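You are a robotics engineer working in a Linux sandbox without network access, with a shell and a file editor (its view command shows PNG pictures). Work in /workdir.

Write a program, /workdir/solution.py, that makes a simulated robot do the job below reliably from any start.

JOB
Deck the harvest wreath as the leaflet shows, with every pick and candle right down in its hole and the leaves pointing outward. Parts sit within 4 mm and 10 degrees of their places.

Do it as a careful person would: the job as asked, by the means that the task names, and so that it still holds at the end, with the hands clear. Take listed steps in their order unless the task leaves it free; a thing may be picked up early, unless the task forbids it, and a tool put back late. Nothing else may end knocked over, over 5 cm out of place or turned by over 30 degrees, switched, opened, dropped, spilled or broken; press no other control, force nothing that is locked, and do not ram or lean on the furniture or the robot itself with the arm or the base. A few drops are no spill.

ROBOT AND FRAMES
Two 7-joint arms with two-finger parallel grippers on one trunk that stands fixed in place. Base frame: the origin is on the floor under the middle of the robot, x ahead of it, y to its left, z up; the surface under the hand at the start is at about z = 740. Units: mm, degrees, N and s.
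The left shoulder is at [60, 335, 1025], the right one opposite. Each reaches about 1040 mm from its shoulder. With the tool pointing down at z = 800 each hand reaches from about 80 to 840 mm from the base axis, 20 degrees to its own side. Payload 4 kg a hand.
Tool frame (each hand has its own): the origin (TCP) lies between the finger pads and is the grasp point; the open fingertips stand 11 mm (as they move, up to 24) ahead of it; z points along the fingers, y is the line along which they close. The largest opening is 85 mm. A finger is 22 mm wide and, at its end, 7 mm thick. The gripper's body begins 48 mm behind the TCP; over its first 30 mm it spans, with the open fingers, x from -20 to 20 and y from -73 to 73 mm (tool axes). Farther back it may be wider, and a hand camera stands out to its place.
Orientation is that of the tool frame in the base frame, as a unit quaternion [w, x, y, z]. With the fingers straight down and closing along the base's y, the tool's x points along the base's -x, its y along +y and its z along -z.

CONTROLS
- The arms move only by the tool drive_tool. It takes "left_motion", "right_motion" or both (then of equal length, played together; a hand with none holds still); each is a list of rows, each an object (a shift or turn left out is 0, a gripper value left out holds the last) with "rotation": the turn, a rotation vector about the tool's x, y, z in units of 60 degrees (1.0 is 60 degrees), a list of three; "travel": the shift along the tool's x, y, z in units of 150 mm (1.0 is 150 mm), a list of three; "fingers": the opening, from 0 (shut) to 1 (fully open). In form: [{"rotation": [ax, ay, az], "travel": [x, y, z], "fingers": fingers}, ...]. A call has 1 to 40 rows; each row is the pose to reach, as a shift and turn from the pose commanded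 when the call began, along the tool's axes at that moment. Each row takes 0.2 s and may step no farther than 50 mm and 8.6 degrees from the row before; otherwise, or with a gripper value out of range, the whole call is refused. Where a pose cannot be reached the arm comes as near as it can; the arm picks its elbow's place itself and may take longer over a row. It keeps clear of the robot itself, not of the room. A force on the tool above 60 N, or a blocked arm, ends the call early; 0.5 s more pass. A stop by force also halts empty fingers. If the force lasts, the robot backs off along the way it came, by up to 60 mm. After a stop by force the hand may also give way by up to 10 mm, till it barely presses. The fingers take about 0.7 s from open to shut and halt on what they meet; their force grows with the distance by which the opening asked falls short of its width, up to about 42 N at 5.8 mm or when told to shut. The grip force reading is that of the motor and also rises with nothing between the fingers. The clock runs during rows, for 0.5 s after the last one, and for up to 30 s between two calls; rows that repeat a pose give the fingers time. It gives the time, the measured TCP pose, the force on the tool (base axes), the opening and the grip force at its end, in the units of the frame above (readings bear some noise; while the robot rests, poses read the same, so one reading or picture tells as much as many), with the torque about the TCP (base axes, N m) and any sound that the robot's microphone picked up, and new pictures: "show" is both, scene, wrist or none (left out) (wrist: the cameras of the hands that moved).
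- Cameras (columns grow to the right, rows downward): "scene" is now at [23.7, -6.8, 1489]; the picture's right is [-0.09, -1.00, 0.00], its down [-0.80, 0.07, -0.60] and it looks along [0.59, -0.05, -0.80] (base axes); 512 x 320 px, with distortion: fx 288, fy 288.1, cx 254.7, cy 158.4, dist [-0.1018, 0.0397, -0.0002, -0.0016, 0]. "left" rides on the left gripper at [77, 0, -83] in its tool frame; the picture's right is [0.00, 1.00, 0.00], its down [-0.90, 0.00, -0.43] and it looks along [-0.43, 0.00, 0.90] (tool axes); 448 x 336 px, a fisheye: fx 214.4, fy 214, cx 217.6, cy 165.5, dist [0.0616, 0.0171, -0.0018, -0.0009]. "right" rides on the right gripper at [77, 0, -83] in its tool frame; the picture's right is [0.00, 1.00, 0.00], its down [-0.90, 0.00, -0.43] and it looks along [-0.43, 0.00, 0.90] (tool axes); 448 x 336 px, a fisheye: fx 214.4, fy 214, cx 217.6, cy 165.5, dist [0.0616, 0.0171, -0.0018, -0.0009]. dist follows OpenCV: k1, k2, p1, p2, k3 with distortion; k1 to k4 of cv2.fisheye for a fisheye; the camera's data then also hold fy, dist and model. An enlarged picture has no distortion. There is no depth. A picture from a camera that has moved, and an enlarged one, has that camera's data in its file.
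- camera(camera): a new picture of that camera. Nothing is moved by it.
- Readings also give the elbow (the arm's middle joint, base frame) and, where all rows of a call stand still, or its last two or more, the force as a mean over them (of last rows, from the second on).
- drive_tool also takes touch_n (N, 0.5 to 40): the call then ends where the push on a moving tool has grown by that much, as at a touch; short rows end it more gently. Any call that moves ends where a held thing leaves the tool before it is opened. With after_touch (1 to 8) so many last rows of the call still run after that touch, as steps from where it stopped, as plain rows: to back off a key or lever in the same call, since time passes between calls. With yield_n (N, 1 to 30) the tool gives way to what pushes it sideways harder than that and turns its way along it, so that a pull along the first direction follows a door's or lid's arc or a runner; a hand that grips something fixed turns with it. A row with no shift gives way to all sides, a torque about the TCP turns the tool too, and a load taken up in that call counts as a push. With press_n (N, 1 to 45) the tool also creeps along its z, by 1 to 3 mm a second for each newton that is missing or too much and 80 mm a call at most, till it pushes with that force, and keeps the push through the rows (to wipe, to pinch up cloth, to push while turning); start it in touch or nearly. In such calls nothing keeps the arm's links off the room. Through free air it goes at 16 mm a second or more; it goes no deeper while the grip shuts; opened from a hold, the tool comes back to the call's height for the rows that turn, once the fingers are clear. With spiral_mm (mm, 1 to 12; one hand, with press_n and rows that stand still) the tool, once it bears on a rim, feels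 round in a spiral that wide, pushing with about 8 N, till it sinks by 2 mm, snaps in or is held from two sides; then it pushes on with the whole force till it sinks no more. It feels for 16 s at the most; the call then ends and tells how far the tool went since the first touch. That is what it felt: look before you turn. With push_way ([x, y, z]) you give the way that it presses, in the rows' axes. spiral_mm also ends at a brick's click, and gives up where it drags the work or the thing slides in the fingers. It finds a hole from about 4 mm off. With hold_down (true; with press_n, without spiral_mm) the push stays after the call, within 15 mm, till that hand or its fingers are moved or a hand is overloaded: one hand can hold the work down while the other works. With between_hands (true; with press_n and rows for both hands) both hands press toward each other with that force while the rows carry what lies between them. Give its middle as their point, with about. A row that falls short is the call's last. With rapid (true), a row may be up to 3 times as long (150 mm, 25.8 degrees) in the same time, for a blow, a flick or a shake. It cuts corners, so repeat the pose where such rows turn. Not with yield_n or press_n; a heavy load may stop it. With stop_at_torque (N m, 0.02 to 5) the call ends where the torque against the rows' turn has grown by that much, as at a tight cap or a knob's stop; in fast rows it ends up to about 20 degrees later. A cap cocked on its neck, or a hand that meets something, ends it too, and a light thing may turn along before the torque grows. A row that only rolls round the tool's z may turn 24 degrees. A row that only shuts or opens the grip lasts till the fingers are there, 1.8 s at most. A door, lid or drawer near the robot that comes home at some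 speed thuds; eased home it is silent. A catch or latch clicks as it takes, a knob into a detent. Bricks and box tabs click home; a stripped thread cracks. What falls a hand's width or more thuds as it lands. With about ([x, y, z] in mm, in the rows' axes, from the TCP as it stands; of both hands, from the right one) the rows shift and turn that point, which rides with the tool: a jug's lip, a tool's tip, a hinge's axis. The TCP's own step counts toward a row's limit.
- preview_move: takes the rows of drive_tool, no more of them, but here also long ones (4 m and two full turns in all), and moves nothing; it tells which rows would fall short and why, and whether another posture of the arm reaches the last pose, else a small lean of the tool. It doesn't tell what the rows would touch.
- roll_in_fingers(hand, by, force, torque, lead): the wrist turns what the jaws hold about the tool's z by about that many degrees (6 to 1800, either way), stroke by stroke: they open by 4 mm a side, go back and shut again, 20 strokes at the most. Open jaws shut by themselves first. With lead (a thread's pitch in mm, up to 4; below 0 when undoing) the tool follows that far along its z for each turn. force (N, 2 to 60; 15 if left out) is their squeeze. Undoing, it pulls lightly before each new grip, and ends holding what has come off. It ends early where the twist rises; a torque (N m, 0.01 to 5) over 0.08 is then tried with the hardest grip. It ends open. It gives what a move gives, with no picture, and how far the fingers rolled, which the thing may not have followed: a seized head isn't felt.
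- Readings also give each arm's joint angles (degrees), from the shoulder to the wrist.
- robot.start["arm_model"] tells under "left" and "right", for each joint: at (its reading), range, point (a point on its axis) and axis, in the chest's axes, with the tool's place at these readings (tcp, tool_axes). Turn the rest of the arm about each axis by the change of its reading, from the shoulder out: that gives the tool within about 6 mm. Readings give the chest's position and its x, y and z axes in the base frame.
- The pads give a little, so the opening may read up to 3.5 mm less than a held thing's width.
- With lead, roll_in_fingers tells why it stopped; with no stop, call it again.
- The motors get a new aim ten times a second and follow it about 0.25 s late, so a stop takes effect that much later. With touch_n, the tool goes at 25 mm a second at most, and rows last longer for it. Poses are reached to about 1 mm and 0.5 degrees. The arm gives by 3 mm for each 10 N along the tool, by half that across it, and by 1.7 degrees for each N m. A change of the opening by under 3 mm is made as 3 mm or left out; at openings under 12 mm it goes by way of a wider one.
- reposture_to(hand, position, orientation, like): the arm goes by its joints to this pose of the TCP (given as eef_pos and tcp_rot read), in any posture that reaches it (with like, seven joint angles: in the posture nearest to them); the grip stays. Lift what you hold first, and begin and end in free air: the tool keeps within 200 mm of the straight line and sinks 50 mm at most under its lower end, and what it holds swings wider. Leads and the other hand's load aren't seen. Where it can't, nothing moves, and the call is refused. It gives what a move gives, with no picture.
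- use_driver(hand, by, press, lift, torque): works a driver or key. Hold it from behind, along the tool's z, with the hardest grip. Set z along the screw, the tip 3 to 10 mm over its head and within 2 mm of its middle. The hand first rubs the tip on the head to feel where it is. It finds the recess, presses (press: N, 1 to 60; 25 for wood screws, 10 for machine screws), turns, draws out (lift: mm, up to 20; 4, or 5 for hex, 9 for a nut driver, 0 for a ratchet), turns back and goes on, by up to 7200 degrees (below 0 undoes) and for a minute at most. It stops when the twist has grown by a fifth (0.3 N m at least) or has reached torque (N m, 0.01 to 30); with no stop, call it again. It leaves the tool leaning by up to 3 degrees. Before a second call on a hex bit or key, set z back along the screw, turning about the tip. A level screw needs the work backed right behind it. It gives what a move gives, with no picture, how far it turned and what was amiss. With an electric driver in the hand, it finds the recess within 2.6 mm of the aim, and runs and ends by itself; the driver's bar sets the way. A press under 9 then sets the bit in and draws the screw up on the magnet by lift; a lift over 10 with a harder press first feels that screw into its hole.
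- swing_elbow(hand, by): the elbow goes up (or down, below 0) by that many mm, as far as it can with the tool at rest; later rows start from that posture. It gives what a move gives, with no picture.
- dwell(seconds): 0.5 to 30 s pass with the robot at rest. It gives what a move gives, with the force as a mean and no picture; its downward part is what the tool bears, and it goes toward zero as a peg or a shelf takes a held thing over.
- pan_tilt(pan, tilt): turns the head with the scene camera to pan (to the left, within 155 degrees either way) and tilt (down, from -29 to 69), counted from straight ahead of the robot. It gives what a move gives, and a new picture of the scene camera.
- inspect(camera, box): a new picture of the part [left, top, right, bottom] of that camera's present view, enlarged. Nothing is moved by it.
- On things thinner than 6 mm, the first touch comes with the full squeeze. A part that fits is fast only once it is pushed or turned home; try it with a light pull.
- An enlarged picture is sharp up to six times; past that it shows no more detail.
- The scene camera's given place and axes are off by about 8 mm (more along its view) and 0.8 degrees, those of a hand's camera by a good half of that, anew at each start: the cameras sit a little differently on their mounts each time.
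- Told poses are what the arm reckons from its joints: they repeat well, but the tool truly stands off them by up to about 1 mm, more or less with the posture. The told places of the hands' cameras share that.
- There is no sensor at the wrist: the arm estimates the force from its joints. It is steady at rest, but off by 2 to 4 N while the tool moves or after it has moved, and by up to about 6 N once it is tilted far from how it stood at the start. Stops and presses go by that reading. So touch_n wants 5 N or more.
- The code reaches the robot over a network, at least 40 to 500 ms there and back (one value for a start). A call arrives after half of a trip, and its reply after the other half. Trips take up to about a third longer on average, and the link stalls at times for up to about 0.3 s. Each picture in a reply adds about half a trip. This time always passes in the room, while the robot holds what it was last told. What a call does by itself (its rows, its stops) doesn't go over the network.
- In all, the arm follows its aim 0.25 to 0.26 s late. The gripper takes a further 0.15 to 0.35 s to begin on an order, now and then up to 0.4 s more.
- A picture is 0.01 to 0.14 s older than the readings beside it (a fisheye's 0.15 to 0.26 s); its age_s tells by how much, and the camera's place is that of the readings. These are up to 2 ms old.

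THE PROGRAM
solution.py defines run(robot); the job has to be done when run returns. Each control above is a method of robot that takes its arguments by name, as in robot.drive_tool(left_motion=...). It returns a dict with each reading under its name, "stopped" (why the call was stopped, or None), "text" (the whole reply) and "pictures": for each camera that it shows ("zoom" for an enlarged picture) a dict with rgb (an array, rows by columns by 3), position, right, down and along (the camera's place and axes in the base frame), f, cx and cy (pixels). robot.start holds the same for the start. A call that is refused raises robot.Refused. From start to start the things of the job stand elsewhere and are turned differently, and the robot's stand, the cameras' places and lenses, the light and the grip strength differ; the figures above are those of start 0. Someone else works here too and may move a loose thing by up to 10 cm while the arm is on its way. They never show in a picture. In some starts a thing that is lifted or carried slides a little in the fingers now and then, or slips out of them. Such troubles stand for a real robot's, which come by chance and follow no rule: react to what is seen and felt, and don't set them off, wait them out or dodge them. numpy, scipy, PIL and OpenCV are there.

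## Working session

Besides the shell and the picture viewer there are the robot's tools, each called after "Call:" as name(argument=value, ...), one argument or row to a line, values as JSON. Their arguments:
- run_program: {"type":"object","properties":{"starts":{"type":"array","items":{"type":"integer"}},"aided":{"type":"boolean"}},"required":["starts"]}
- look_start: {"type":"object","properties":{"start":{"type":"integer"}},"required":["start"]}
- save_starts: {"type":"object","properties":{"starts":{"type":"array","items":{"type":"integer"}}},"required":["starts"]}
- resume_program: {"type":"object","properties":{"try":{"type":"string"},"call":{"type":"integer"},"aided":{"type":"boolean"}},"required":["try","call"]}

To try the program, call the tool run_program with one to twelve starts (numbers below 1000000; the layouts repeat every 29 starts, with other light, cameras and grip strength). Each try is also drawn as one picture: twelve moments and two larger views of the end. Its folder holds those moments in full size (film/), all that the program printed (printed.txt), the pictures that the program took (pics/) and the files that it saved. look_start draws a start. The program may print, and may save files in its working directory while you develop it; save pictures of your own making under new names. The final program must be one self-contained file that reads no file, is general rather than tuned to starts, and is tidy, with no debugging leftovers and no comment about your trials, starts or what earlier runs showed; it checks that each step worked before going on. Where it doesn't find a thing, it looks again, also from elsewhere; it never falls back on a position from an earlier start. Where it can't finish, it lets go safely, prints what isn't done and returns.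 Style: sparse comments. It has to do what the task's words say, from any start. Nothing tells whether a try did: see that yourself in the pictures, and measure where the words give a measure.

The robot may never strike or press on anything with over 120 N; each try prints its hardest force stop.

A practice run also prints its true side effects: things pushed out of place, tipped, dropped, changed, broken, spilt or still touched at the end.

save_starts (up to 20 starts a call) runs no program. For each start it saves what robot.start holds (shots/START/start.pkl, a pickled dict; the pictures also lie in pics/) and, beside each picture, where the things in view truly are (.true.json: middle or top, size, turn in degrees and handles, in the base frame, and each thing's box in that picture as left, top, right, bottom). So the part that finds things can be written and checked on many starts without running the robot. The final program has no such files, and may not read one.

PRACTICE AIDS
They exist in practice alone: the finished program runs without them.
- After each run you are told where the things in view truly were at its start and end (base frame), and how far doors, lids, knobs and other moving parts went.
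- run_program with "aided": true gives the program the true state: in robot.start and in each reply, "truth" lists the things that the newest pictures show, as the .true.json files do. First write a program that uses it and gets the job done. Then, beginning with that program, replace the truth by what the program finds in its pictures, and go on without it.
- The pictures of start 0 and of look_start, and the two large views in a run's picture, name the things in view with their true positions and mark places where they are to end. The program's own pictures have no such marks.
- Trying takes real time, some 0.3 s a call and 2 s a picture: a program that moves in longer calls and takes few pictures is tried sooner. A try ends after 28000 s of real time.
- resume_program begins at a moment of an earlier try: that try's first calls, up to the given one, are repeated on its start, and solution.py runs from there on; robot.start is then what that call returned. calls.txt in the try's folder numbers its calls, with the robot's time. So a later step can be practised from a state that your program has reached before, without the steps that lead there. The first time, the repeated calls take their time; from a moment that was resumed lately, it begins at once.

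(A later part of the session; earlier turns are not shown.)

Call:
run_program(
  starts=[1000,1001,1002,1003,1004,1005,1006,1007,1008,1009],
)

```text
start 1000: the program ran to its end; ended at 978 s after 510 calls; force stops 0; side effects: none; picture: runs/031_start1000/film.png
truly, at the start (base frame, mm): vine wreath ring middle [620.0, -19.0, 762.0], turned -90.0 degrees; beeswax candle middle [661.0, 256.0, 792.0], turned -90.0 degrees; red leaf pick middle [426.0, 253.0, 745.0], turned -80.0 degrees; orange pumpkin pick middle [435.0, 152.0, 766.0], turned 168.0 degrees; pine cone pick middle [656.0, 171.0, 783.0], turned -90.0 degrees; beeswax candle middle [726.0, 256.0, 792.0], turned -90.0 degrees; yellow leaf pick middle [586.0, 274.0, 779.0], turned 0.0 degrees; white pumpkin pick middle [582.0, 126.0, 765.0], turned -171.0 degrees; pine cone pick middle [726.0, 171.0, 783.0], turned -90.0 degrees; beeswax candle middle [659.0, -294.0, 792.0], turned -90.0 degrees; red leaf pick middle [432.0, -331.0, 745.0], turned 162.0 degrees; orange pumpkin pick middle [432.0, -235.0, 766.0], turned 90.0 degrees; pine cone pick middle [654.0, -209.0, 783.0], turned -90.0 degrees; beeswax candle middle [724.0, -294.0, 792.0], turned -90.0 degrees; yellow leaf pick middle [572.0, -404.0, 745.0], turned -161.0 degrees; white pumpkin pick middle [572.0, -252.0, 775.0], turned 178.0 degrees
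truly, at the end (base frame, mm): vine wreath ring middle [620.0, -19.0, 762.0], turned -90.0 degrees; beeswax candle middle [693.0, 53.0, 797.0], turned -147.0 degrees; red leaf pick middle [731.0, -66.0, 784.0], turned -114.0 degrees; orange pumpkin pick middle [518.0, -19.0, 783.0], turned -100.0 degrees; pine cone pick middle [715.0, 20.0, 789.0], turned -138.0 degrees; beeswax candle middle [548.0, 53.0, 797.0], turned -122.0 degrees; yellow leaf pick middle [573.0, -130.0, 784.0], turned 157.0 degrees; white pumpkin pick middle [620.0, 83.0, 783.0], turned -115.0 degrees; pine cone pick middle [582.0, 76.0, 789.0], turned -53.0 degrees; beeswax candle middle [692.0, -91.0, 797.0], turned -107.0 degrees; red leaf pick middle [508.0, 28.0, 784.0], turned 68.0 degrees; orange pumpkin pick middle [722.0, -19.0, 783.0], turned 36.0 degrees; pine cone pick middle [526.0, -57.0, 789.0], turned -43.0 degrees; beeswax candle middle [547.0, -90.0, 797.0], turned -41.0 degrees; yellow leaf pick middle [666.0, 91.0, 785.0], turned -22.0 degrees; white pumpkin pick middle [620.0, -121.0, 783.0], turned 118.0 degrees
The wreath is decked.

start 1001: the program ran to its end; ended at 930 s after 499 calls; force stops 0; side effects: none; picture: runs/031_start1001/film.png
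truly, at the start (base frame, mm): vine wreath ring middle [605.0, -15.0, 762.0], turned -90.0 degrees; beeswax candle middle [645.0, 260.0, 792.0], turned -90.0 degrees; red leaf pick middle [457.0, 257.0, 758.0], turned -102.0 degrees; orange pumpkin pick middle [410.0, 157.0, 766.0], turned -160.0 degrees; pine cone pick middle [640.0, 175.0, 783.0], turned -90.0 degrees; beeswax candle middle [710.0, 260.0, 792.0], turned -90.0 degrees; yellow leaf pick middle [570.0, 278.0, 779.0], turned 0.0 degrees; white pumpkin pick middle [570.0, 175.0, 777.0], turned -90.0 degrees; pine cone pick middle [710.0, 175.0, 783.0], turned -90.0 degrees; beeswax candle middle [645.0, -290.0, 792.0], turned -90.0 degrees; red leaf pick middle [448.0, -347.0, 748.0], turned -107.0 degrees; orange pumpkin pick middle [404.0, -185.0, 766.0], turned 7.0 degrees; pine cone pick middle [640.0, -205.0, 783.0], turned -90.0 degrees; beeswax candle middle [710.0, -290.0, 792.0], turned -90.0 degrees; yellow leaf pick middle [594.0, -350.0, 754.0], turned -97.0 degrees; white pumpkin pick middle [570.0, -205.0, 777.0], turned -90.0 degrees
truly, at the end (base frame, mm): vine wreath ring middle [605.0, -15.0, 762.0], turned -90.0 degrees; beeswax candle middle [677.0, 58.0, 797.0], turned 73.0 degrees; red leaf pick middle [716.0, -60.0, 785.0], turned -112.0 degrees; orange pumpkin pick middle [503.0, -15.0, 783.0], turned -84.0 degrees; pine cone pick middle [566.0, 80.0, 789.0], turned 26.0 degrees; beeswax candle middle [533.0, 57.0, 797.0], turned -44.0 degrees; yellow leaf pick middle [651.0, 97.0, 784.0], turned -23.0 degrees; white pumpkin pick middle [604.0, 87.0, 783.0], turned -139.0 degrees; pine cone pick middle [699.0, 24.0, 789.0], turned -89.0 degrees; beeswax candle middle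 [533.0, -86.0, 797.0], turned -15.0 degrees; red leaf pick middle [493.0, 32.0, 784.0], turned 68.0 degrees; orange pumpkin pick middle [707.0, -14.0, 783.0], turned -45.0 degrees; pine cone pick middle [511.0, -54.0, 789.0], turned -50.0 degrees; beeswax candle middle [678.0, -86.0, 797.0], turned -83.0 degrees; yellow leaf pick middle [559.0, -126.0, 784.0], turned 158.0 degrees; white pumpkin pick middle [606.0, -117.0, 783.0], turned -149.0 degrees
The wreath is decked.

start 1002: the program ran to its end; ended at 1104 s after 526 calls; force stops 0; side effects: none; picture: runs/031_start1002/film.png
truly, at the start (base frame, mm): vine wreath ring middle [605.0, -15.0, 762.0], turned -90.0 degrees; beeswax candle middle [645.0, 260.0, 792.0], turned -90.0 degrees; red leaf pick middle [457.0, 273.0, 758.0], turned -85.0 degrees; orange pumpkin pick middle [442.0, 205.0, 766.0], turned 157.0 degrees; pine cone pick middle [640.0, 175.0, 783.0], turned -90.0 degrees; beeswax candle middle [710.0, 260.0, 792.0], turned -90.0 degrees; yellow leaf pick middle [567.0, 314.0, 750.0], turned 21.0 degrees; white pumpkin pick middle [570.0, 201.0, 775.0], turned 47.0 degrees; pine cone pick middle [710.0, 175.0, 783.0], turned -90.0 degrees; beeswax candle middle [645.0, -290.0, 792.0], turned -90.0 degrees; red leaf pick middle [431.0, -290.0, 745.0], turned -32.0 degrees; orange pumpkin pick middle [404.0, -216.0, 766.0], turned -132.0 degrees; pine cone pick middle [640.0, -205.0, 783.0], turned -90.0 degrees; beeswax candle middle [710.0, -290.0, 792.0], turned -90.0 degrees; yellow leaf pick middle [488.0, -372.0, 748.0], turned 58.0 degrees; white pumpkin pick middle [548.0, -271.0, 777.0], turned -136.0 degrees
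truly, at the end (base frame, mm): vine wreath ring middle [605.0, -15.0, 762.0], turned -90.0 degrees; beeswax candle middle [532.0, 57.0, 797.0], turned 128.0 degrees; red leaf pick middle [494.0, 31.0, 785.0], turned 68.0 degrees; orange pumpkin pick middle [503.0, -15.0, 783.0], turned -120.0 degrees; pine cone pick middle [566.0, 80.0, 789.0], turned 23.0 degrees; beeswax candle middle [677.0, 58.0, 797.0], turned -19.0 degrees; yellow leaf pick middle [652.0, 97.0, 784.0], turned -25.0 degrees; white pumpkin pick middle [604.0, 88.0, 783.0], turned 110.0 degrees; pine cone pick middle [699.0, 24.0, 789.0], turned -139.0 degrees; beeswax candle middle [532.0, -87.0, 797.0], turned 133.0 degrees; red leaf pick middle [717.0, -60.0, 784.0], turned -111.0 degrees; orange pumpkin pick middle [707.0, -14.0, 783.0], turned -53.0 degrees; pine cone pick middle [511.0, -53.0, 789.0], turned -2.0 degrees; beeswax candle middle [677.0, -87.0, 797.0], turned -124.0 degrees; yellow leaf pick middle [559.0, -126.0, 784.0], turned 157.0 degrees; white pumpkin pick middle [606.0, -117.0, 783.0], turned -171.0 degrees
Trying again, as the red leaf has moved.
Trying again, as the left arm has no clear way.
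The wreath is decked.

start 1003: the program ran to its end; ended at 852 s after 461 calls; force stops 0; side effects: none; picture: runs/031_start1003/film.png
truly, at the start (base frame, mm): vine wreath ring middle [607.0, -21.0, 762.0], turned -90.0 degrees; beeswax candle middle [646.0, 254.0, 792.0], turned -90.0 degrees; red leaf pick middle [495.0, 250.0, 763.0], turned -98.0 degrees; orange pumpkin pick middle [450.0, 182.0, 766.0], turned -99.0 degrees; pine cone pick middle [641.0, 169.0, 783.0], turned -90.0 degrees; beeswax candle middle [711.0, 254.0, 792.0], turned -90.0 degrees; yellow leaf pick middle [591.0, 234.0, 754.0], turned -70.0 degrees; white pumpkin pick middle [571.0, 168.0, 777.0], turned -90.0 degrees; pine cone pick middle [711.0, 169.0, 783.0], turned -90.0 degrees; beeswax candle middle [648.0, -296.0, 792.0], turned -90.0 degrees; red leaf pick middle [500.0, -337.0, 754.0], turned -121.0 degrees; orange pumpkin pick middle [477.0, -246.0, 775.0], turned -168.0 degrees; pine cone pick middle [643.0, -211.0, 783.0], turned -90.0 degrees; beeswax candle middle [713.0, -296.0, 792.0], turned -90.0 degrees; yellow leaf pick middle [573.0, -314.0, 779.0], turned -180.0 degrees; white pumpkin pick middle [573.0, -212.0, 777.0], turned -90.0 degrees
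truly, at the end (base frame, mm): vine wreath ring middle [607.0, -21.0, 762.0], turned -90.0 degrees; beeswax candle middle [535.0, 51.0, 797.0], turned -56.0 degrees; red leaf pick middle [495.0, 25.0, 784.0], turned 66.0 degrees; orange pumpkin pick middle [505.0, -22.0, 783.0], turned -96.0 degrees; pine cone pick middle [567.0, 73.0, 789.0], turned -116.0 degrees; beeswax candle middle [678.0, 51.0, 797.0], turned 82.0 degrees; yellow leaf pick middle [562.0, -133.0, 784.0], turned 159.0 degrees; white pumpkin pick middle [606.0, 81.0, 783.0], turned -149.0 degrees; pine cone pick middle [701.0, 18.0, 789.0], turned -100.0 degrees; beeswax candle middle [535.0, -94.0, 797.0], turned -27.0 degrees; red leaf pick middle [719.0, -66.0, 785.0], turned -111.0 degrees; orange pumpkin pick middle [709.0, -20.0, 783.0], turned 172.0 degrees; pine cone pick middle [513.0, -60.0, 789.0], turned -37.0 degrees; beeswax candle middle [680.0, -93.0, 797.0], turned -76.0 degrees; yellow leaf pick middle [652.0, 91.0, 784.0], turned -21.0 degrees; white pumpkin pick middle [608.0, -123.0, 783.0], turned -18.0 degrees
The wreath is decked.

start 1004: the program ran to its end; ended at 1084 s after 566 calls; force stops 0; side effects: none; picture: runs/031_start1004/film.png
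truly, at the start (base frame, mm): vine wreath ring middle [663.0, 69.0, 762.0], turned -91.0 degrees; beeswax candle middle [708.0, 344.0, 792.0], turned -91.0 degrees; red leaf pick middle [514.0, 350.0, 749.0], turned -43.0 degrees; orange pumpkin pick middle [567.0, 303.0, 764.0], turned 6.0 degrees; pine cone pick middle [701.0, 259.0, 783.0], turned -91.0 degrees; beeswax candle middle [773.0, 343.0, 792.0], turned -91.0 degrees; yellow leaf pick middle [633.0, 363.0, 779.0], turned -1.0 degrees; white pumpkin pick middle [631.0, 260.0, 777.0], turned -91.0 degrees; pine cone pick middle [771.0, 258.0, 783.0], turned -91.0 degrees; beeswax candle middle [698.0, -206.0, 792.0], turned -91.0 degrees; red leaf pick middle [471.0, -290.0, 745.0], turned 102.0 degrees; orange pumpkin pick middle [484.0, -120.0, 766.0], turned -1.0 degrees; pine cone pick middle [695.0, -121.0, 783.0], turned -91.0 degrees; beeswax candle middle [763.0, -207.0, 792.0], turned -91.0 degrees; yellow leaf pick middle [623.0, -223.0, 779.0], turned 179.0 degrees; white pumpkin pick middle [602.0, -93.0, 775.0], turned 2.0 degrees
truly, at the end (base frame, mm): vine wreath ring middle [663.0, 69.0, 762.0], turned -91.0 degrees; beeswax candle middle [592.0, 142.0, 797.0], turned -74.0 degrees; red leaf pick middle [553.0, 116.0, 785.0], turned 68.0 degrees; orange pumpkin pick middle [561.0, 71.0, 783.0], turned 160.0 degrees; pine cone pick middle [568.0, 32.0, 789.0], turned -147.0 degrees; beeswax candle middle [737.0, 140.0, 797.0], turned -141.0 degrees; yellow leaf pick middle [710.0, 180.0, 785.0], turned -19.0 degrees; white pumpkin pick middle [665.0, 171.0, 783.0], turned -93.0 degrees; pine cone pick middle [626.0, 165.0, 789.0], turned -35.0 degrees; beeswax candle middle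 [735.0, -4.0, 797.0], turned -66.0 degrees; red leaf pick middle [774.0, 21.0, 784.0], turned -113.0 degrees; orange pumpkin pick middle [765.0, 68.0, 783.0], turned 160.0 degrees; pine cone pick middle [701.0, -25.0, 789.0], turned -43.0 degrees; beeswax candle middle [590.0, -1.0, 797.0], turned -17.0 degrees; yellow leaf pick middle [613.0, -41.0, 784.0], turned 151.0 degrees; white pumpkin pick middle [662.0, -33.0, 783.0], turned 71.0 degrees
Trying again, as the orange pumpkin slipped.
The wreath is decked.

start 1005: the program ran to its end; ended at 1055 s after 535 calls; force stops 0; side effects: none; picture: runs/031_start1005/film.png
truly, at the start (base frame, mm): vine wreath ring middle [705.0, -65.0, 762.0], turned -90.0 degrees; beeswax candle middle [745.0, 210.0, 792.0], turned -90.0 degrees; red leaf pick middle [481.0, 216.0, 745.0], turned 126.0 degrees; orange pumpkin pick middle [538.0, 119.0, 766.0], turned -109.0 degrees; pine cone pick middle [740.0, 125.0, 783.0], turned -90.0 degrees; beeswax candle middle [810.0, 210.0, 792.0], turned -90.0 degrees; yellow leaf pick middle [670.0, 228.0, 779.0], turned 0.0 degrees; white pumpkin pick middle [667.0, 146.0, 776.0], turned -119.0 degrees; pine cone pick middle [810.0, 125.0, 783.0], turned -90.0 degrees; beeswax candle middle [745.0, -340.0, 792.0], turned -90.0 degrees; red leaf pick middle [587.0, -367.0, 763.0], turned -23.0 degrees; orange pumpkin pick middle [604.0, -284.0, 775.0], turned 58.0 degrees; pine cone pick middle [740.0, -255.0, 783.0], turned -90.0 degrees; beeswax candle middle [810.0, -340.0, 792.0], turned -90.0 degrees; yellow leaf pick middle [692.0, -393.0, 754.0], turned -80.0 degrees; white pumpkin pick middle [670.0, -255.0, 777.0], turned -90.0 degrees
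truly, at the end (base frame, mm): vine wreath ring middle [705.0, -65.0, 762.0], turned -90.0 degrees; beeswax candle middle [633.0, 7.0, 797.0], turned -83.0 degrees; red leaf pick middle [817.0, -111.0, 784.0], turned -112.0 degrees; orange pumpkin pick middle [603.0, -66.0, 783.0], turned -121.0 degrees; pine cone pick middle [799.0, -26.0, 789.0], turned -88.0 degrees; beeswax candle middle [777.0, 7.0, 797.0], turned -105.0 degrees; yellow leaf pick middle [751.0, 47.0, 784.0], turned -23.0 degrees; white pumpkin pick middle [704.0, 37.0, 783.0], turned -154.0 degrees; pine cone pick middle [666.0, 29.0, 789.0], turned -97.0 degrees; beeswax candle middle [778.0, -137.0, 797.0], turned -90.0 degrees; red leaf pick middle [593.0, -19.0, 784.0], turned 68.0 degrees; orange pumpkin pick middle [807.0, -64.0, 783.0], turned 42.0 degrees; pine cone pick middle [611.0, -105.0, 789.0], turned 113.0 degrees; beeswax candle middle [633.0, -137.0, 797.0], turned 1.0 degrees; yellow leaf pick middle [660.0, -177.0, 784.0], turned 159.0 degrees; white pumpkin pick middle [706.0, -167.0, 783.0], turned -141.0 degrees
The wreath is decked.

start 1006: the program ran to its end; ended at 587 s after 267 calls; force stops 0; side effects: wreath gourd is still touched; picture: runs/031_start1006/film.png
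truly, at the start (base frame, mm): vine wreath ring middle [702.0, -24.0, 762.0], turned -89.0 degrees; beeswax candle middle [738.0, 252.0, 792.0], turned -89.0 degrees; red leaf pick middle [569.0, 233.0, 754.0], turned 173.0 degrees; orange pumpkin pick middle [561.0, 133.0, 762.0], turned -66.0 degrees; pine cone pick middle [735.0, 167.0, 783.0], turned -89.0 degrees; beeswax candle middle [803.0, 253.0, 792.0], turned -89.0 degrees; yellow leaf pick middle [663.0, 268.0, 779.0], turned 1.0 degrees; white pumpkin pick middle [665.0, 166.0, 777.0], turned -89.0 degrees; pine cone pick middle [804.0, 168.0, 783.0], turned -89.0 degrees; beeswax candle middle [747.0, -298.0, 792.0], turned -89.0 degrees; red leaf pick middle [585.0, -359.0, 749.0], turned -86.0 degrees; orange pumpkin pick middle [541.0, -276.0, 766.0], turned 168.0 degrees; pine cone pick middle [740.0, -213.0, 783.0], turned -89.0 degrees; beeswax candle middle [812.0, -297.0, 792.0], turned -89.0 degrees; yellow leaf pick middle [672.0, -317.0, 779.0], turned -179.0 degrees; white pumpkin pick middle [676.0, -188.0, 775.0], turned -98.0 degrees
truly, at the end (base frame, mm): vine wreath ring middle [702.0, -24.0, 762.0], turned -89.0 degrees; beeswax candle middle [738.0, 252.0, 792.0], turned -89.0 degrees; red leaf pick middle [569.0, 233.0, 754.0], turned 173.0 degrees; orange pumpkin pick middle [722.0, -1.0, 873.0], turned 70.0 degrees; pine cone pick middle [734.0, 167.0, 783.0], turned -89.0 degrees; beeswax candle middle [803.0, 253.0, 792.0], turned -89.0 degrees; yellow leaf pick middle [663.0, 268.0, 779.0], turned 1.0 degrees; white pumpkin pick middle [701.0, 79.0, 783.0], turned -118.0 degrees; pine cone pick middle [804.0, 168.0, 783.0], turned -89.0 degrees; beeswax candle middle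 [747.0, -298.0, 792.0], turned -89.0 degrees; red leaf pick middle [585.0, -359.0, 749.0], turned -86.0 degrees; orange pumpkin pick middle [600.0, -25.0, 783.0], turned -103.0 degrees; pine cone pick middle [740.0, -213.0, 783.0], turned -89.0 degrees; beeswax candle middle [812.0, -297.0, 792.0], turned -89.0 degrees; yellow leaf pick middle [672.0, -317.0, 779.0], turned -179.0 degrees; white pumpkin pick middle [704.0, -126.0, 783.0], turned -125.0 degrees
Trying again, as the orange pumpkin slipped.
Trying again, as the orange pumpkin slipped.
Trying again, as the right arm has no clear way.
Trying again, as the right arm has no clear way.
Trying again, as the right arm has no clear way.
Trying again, as the right arm has no clear way.
Trying again, as the right arm has no clear way.
Trying again, as the right arm has no clear way.
Trying again, as the right arm has no clear way.
Trying again, as the right arm has no clear way.
Trying again, as the right arm has no clear way.
Trying again, as the right arm has no clear way.
Trying again, as the right arm has no clear way.
Trying again, as the right arm has no clear way.
Trying again, as the right arm has no clear way.
Trying again, as the right arm has no clear way.
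Trying again, as the right arm has no clear way.
Trying again, as the right arm has no clear way.
Trying again, as the right arm has no clear way.
Trying again, as the right arm has no clear way.
Trying again, as the right arm has no clear way.
Trying again, as the right arm has no clear way.
Trying again, as the right arm has no clear way.
Trying again, as the right arm has no clear way.
Trying again, as the right arm has no clear way.
Trying again, as the right arm has no clear way.
Trying again, as the right arm has no clear way.
Stopped, as a step could not be finished.
The right arm stays where it is, as the right arm has no clear way.
Not in place: orange pumpkin, red leaf, candle, pine cone, yellow leaf, candle, pine cone, red leaf, candle, pine cone, yellow leaf, candle, pine cone.

start 1007: the program ran to its end; ended at 963 s after 492 calls; force stops 0; side effects: none; picture: runs/031_start1007/film.png
truly, at the start (base frame, mm): vine wreath ring middle [705.0, -15.0, 762.0], turned -90.0 degrees; beeswax candle middle [745.0, 260.0, 792.0], turned -90.0 degrees; red leaf pick middle [575.0, 246.0, 760.0], turned -65.0 degrees; orange pumpkin pick middle [524.0, 168.0, 766.0], turned 136.0 degrees; pine cone pick middle [740.0, 175.0, 783.0], turned -90.0 degrees; beeswax candle middle [810.0, 260.0, 792.0], turned -90.0 degrees; yellow leaf pick middle [661.0, 281.0, 763.0], turned 124.0 degrees; white pumpkin pick middle [670.0, 175.0, 777.0], turned -90.0 degrees; pine cone pick middle [810.0, 175.0, 783.0], turned -90.0 degrees; beeswax candle middle [745.0, -290.0, 792.0], turned -90.0 degrees; red leaf pick middle [635.0, -299.0, 763.0], turned -42.0 degrees; orange pumpkin pick middle [550.0, -225.0, 766.0], turned 163.0 degrees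; pine cone pick middle [740.0, -205.0, 783.0], turned -90.0 degrees; beeswax candle middle [810.0, -290.0, 792.0], turned -90.0 degrees; yellow leaf pick middle [653.0, -385.0, 745.0], turned 64.0 degrees; white pumpkin pick middle [670.0, -205.0, 777.0], turned -90.0 degrees
truly, at the end (base frame, mm): vine wreath ring middle [705.0, -15.0, 762.0], turned -90.0 degrees; beeswax candle middle [632.0, 57.0, 797.0], turned -179.0 degrees; red leaf pick middle [593.0, 31.0, 784.0], turned 69.0 degrees; orange pumpkin pick middle [603.0, -16.0, 783.0], turned -122.0 degrees; pine cone pick middle [666.0, 79.0, 789.0], turned -40.0 degrees; beeswax candle middle [777.0, 57.0, 797.0], turned -106.0 degrees; yellow leaf pick middle [659.0, -127.0, 784.0], turned 157.0 degrees; white pumpkin pick middle [705.0, 87.0, 783.0], turned -116.0 degrees; pine cone pick middle [800.0, 24.0, 789.0], turned -127.0 degrees; beeswax candle middle [633.0, -88.0, 797.0], turned -122.0 degrees; red leaf pick middle [817.0, -61.0, 784.0], turned -112.0 degrees; orange pumpkin pick middle [807.0, -15.0, 783.0], turned 44.0 degrees; pine cone pick middle [744.0, -109.0, 789.0], turned -81.0 degrees; beeswax candle middle [778.0, -87.0, 797.0], turned -81.0 degrees; yellow leaf pick middle [752.0, 96.0, 784.0], turned -24.0 degrees; white pumpkin pick middle [706.0, -117.0, 783.0], turned -68.0 degrees
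The wreath is decked.

start 1008: the program ran to its end; ended at 1150 s after 553 calls; force stops 0; side effects: none; picture: runs/031_start1008/film.png
truly, at the start (base frame, mm): vine wreath ring middle [605.0, -115.0, 762.0], turned -90.0 degrees; beeswax candle middle [645.0, 160.0, 792.0], turned -90.0 degrees; red leaf pick middle [457.0, 169.0, 749.0], turned -29.0 degrees; orange pumpkin pick middle [467.0, 59.0, 765.0], turned 167.0 degrees; pine cone pick middle [640.0, 75.0, 783.0], turned -90.0 degrees; beeswax candle middle [710.0, 160.0, 792.0], turned -90.0 degrees; yellow leaf pick middle [560.0, 144.0, 763.0], turned 73.0 degrees; white pumpkin pick middle [570.0, 75.0, 777.0], turned -90.0 degrees; pine cone pick middle [710.0, 75.0, 783.0], turned -90.0 degrees; beeswax candle middle [645.0, -390.0, 792.0], turned -90.0 degrees; red leaf pick middle [441.0, -422.0, 755.0], turned -144.0 degrees; orange pumpkin pick middle [416.0, -230.0, 766.0], turned -72.0 degrees; pine cone pick middle [640.0, -305.0, 783.0], turned -90.0 degrees; beeswax candle middle [710.0, -390.0, 792.0], turned -90.0 degrees; yellow leaf pick middle [552.0, -443.0, 750.0], turned -167.0 degrees; white pumpkin pick middle [570.0, -305.0, 777.0], turned -90.0 degrees
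truly, at the end (base frame, mm): vine wreath ring middle [605.0, -115.0, 762.0], turned -90.0 degrees; beeswax candle middle [533.0, -42.0, 797.0], turned 38.0 degrees; red leaf pick middle [494.0, -67.0, 784.0], turned 62.0 degrees; orange pumpkin pick middle [503.0, -115.0, 783.0], turned 110.0 degrees; pine cone pick middle [566.0, -20.0, 789.0], turned -163.0 degrees; beeswax candle middle [678.0, -43.0, 797.0], turned -104.0 degrees; yellow leaf pick middle [651.0, -4.0, 785.0], turned -22.0 degrees; white pumpkin pick middle [605.0, -13.0, 783.0], turned -67.0 degrees; pine cone pick middle [700.0, -75.0, 789.0], turned -89.0 degrees; beeswax candle middle [533.0, -187.0, 797.0], turned 53.0 degrees; red leaf pick middle [717.0, -160.0, 785.0], turned -112.0 degrees; orange pumpkin pick middle [707.0, -114.0, 783.0], turned -69.0 degrees; pine cone pick middle [644.0, -209.0, 789.0], turned -71.0 degrees; beeswax candle middle [678.0, -187.0, 797.0], turned -123.0 degrees; yellow leaf pick middle [559.0, -226.0, 785.0], turned 158.0 degrees; white pumpkin pick middle [606.0, -217.0, 783.0], turned -139.0 degrees
The wreath is decked.

start 1009: the program ran to its end; ended at 1013 s after 568 calls; force stops 0; side effects: none; picture: runs/031_start1009/film.png
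truly, at the start (base frame, mm): vine wreath ring middle [672.0, -32.0, 762.0], turned 179.0 degrees; beeswax candle middle [695.0, 260.0, 792.0], turned -90.0 degrees; red leaf pick middle [456.0, 290.0, 745.0], turned 36.0 degrees; orange pumpkin pick middle [560.0, 194.0, 777.0], turned 173.0 degrees; pine cone pick middle [690.0, 175.0, 783.0], turned -90.0 degrees; beeswax candle middle [760.0, 260.0, 792.0], turned -90.0 degrees; yellow leaf pick middle [620.0, 278.0, 779.0], turned 0.0 degrees; white pumpkin pick middle [620.0, 175.0, 777.0], turned -90.0 degrees; pine cone pick middle [760.0, 175.0, 783.0], turned -90.0 degrees; beeswax candle middle [695.0, -290.0, 792.0], turned -90.0 degrees; red leaf pick middle [525.0, -347.0, 749.0], turned 17.0 degrees; orange pumpkin pick middle [521.0, -230.0, 775.0], turned -51.0 degrees; pine cone pick middle [690.0, -205.0, 783.0], turned -90.0 degrees; beeswax candle middle [760.0, -290.0, 792.0], turned -90.0 degrees; yellow leaf pick middle [635.0, -392.0, 745.0], turned -118.0 degrees; white pumpkin pick middle [620.0, -205.0, 777.0], turned -90.0 degrees
truly, at the end (base frame, mm): vine wreath ring middle [672.0, -32.0, 762.0], turned 179.0 degrees; beeswax candle middle [746.0, 39.0, 797.0], turned -120.0 degrees; red leaf pick middle [783.0, -80.0, 784.0], turned -113.0 degrees; orange pumpkin pick middle [774.0, -33.0, 783.0], turned -177.0 degrees; pine cone pick middle [635.0, 64.0, 789.0], turned 24.0 degrees; beeswax candle middle [602.0, 42.0, 797.0], turned -98.0 degrees; yellow leaf pick middle [721.0, 79.0, 784.0], turned -24.0 degrees; white pumpkin pick middle [674.0, 71.0, 783.0], turned -54.0 degrees; pine cone pick middle [767.0, 5.0, 789.0], turned -92.0 degrees; beeswax candle middle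 [598.0, -102.0, 797.0], turned -27.0 degrees; red leaf pick middle [562.0, 18.0, 784.0], turned 64.0 degrees; orange pumpkin pick middle [570.0, -30.0, 783.0], turned -123.0 degrees; pine cone pick middle [577.0, -69.0, 789.0], turned 168.0 degrees; beeswax candle middle [743.0, -105.0, 797.0], turned -52.0 degrees; yellow leaf pick middle [623.0, -142.0, 784.0], turned 155.0 degrees; white pumpkin pick middle [670.0, -134.0, 783.0], turned -107.0 degrees
Trying again, as the orange pumpkin slipped.
The wreath is decked.
```

```bash
cd /workdir && wc -l src/* && cat runs/031_start1006/printed.txt | head -80 && tail -40 runs/031_start1006/calls.txt
```

```text
  422 src/s1_geom.py
  241 src/s2_ring.py
  267 src/s3_parts.py
  328 src/s4_arm.py
  225 src/s5_plan.py
  186 src/s6_setup.py
  339 src/s7_job.py
 2008 total
Trying again, as the orange pumpkin slipped.
Trying again, as the orange pumpkin slipped.
Trying again, as the right arm has no clear way.
Trying again, as the right arm has no clear way.
Trying again, as the right arm has no clear way.
Trying again, as the right arm has no clear way.
Trying again, as the right arm has no clear way.
Trying again, as the right arm has no clear way.
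Trying again, as the right arm has no clear way.
Trying again, as the right arm has no clear way.
Trying again, as the right arm has no clear way.
Trying again, as the right arm has no clear way.
Trying again, as the right arm has no clear way.
Trying again, as the right arm has no clear way.
Trying again, as the right arm has no clear way.
Trying again, as the right arm has no clear way.
Trying again, as the right arm has no clear way.
Trying again, as the right arm has no clear way.
Trying again, as the right arm has no clear way.
Trying again, as the right arm has no clear way.
Trying again, as the right arm has no clear way.
Trying again, as the right arm has no clear way.
Trying again, as the right arm has no clear way.
Trying again, as the right arm has no clear way.
Trying again, as the right arm has no clear way.
Trying again, as the right arm has no clear way.
Trying again, as the right arm has no clear way.
Stopped, as a step could not be finished.
The right arm stays where it is, as the right arm has no clear way.
Not in place: orange pumpkin, red leaf, candle, pine cone, yellow leaf, candle, pine cone, red leaf, candle, pine cone, yellow leaf, candle, pine cone.
228 499.0 s reposture_to
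229 500.3 s dwell
230 500.7 s inspect
231 501.2 s inspect
232 503.3 s drive_tool
233 504.9 s drive_tool
234 507.8 s drive_tool
235 510.4 s drive_tool
236 512.9 s drive_tool
237 514.2 s dwell
238 514.5 s inspect
239 516.9 s drive_tool
240 521.1 s drive_tool
241 525.1 s drive_tool
242 526.9 s drive_tool
243 530.4 s drive_tool
244 533.8 s drive_tool
245 536.2 s drive_tool
246 537.5 s dwell
247 537.9 s inspect
248 539.7 s drive_tool
249 542.5 s drive_tool
250 544.8 s drive_tool
251 546.4 s drive_tool
252 549.4 s drive_tool
253 553.4 s drive_tool
254 557.5 s drive_tool
255 558.8 s dwell
256 559.1 s inspect
257 563.5 s drive_tool
258 564.9 s dwell
259 565.2 s inspect
260 565.7 s inspect
261 571.3 s drive_tool
262 576.1 s drive_tool
263 577.5 s dwell
264 577.8 s inspect
265 578.3 s inspect
266 582.6 s drive_tool
267 586.6 s drive_tool
```

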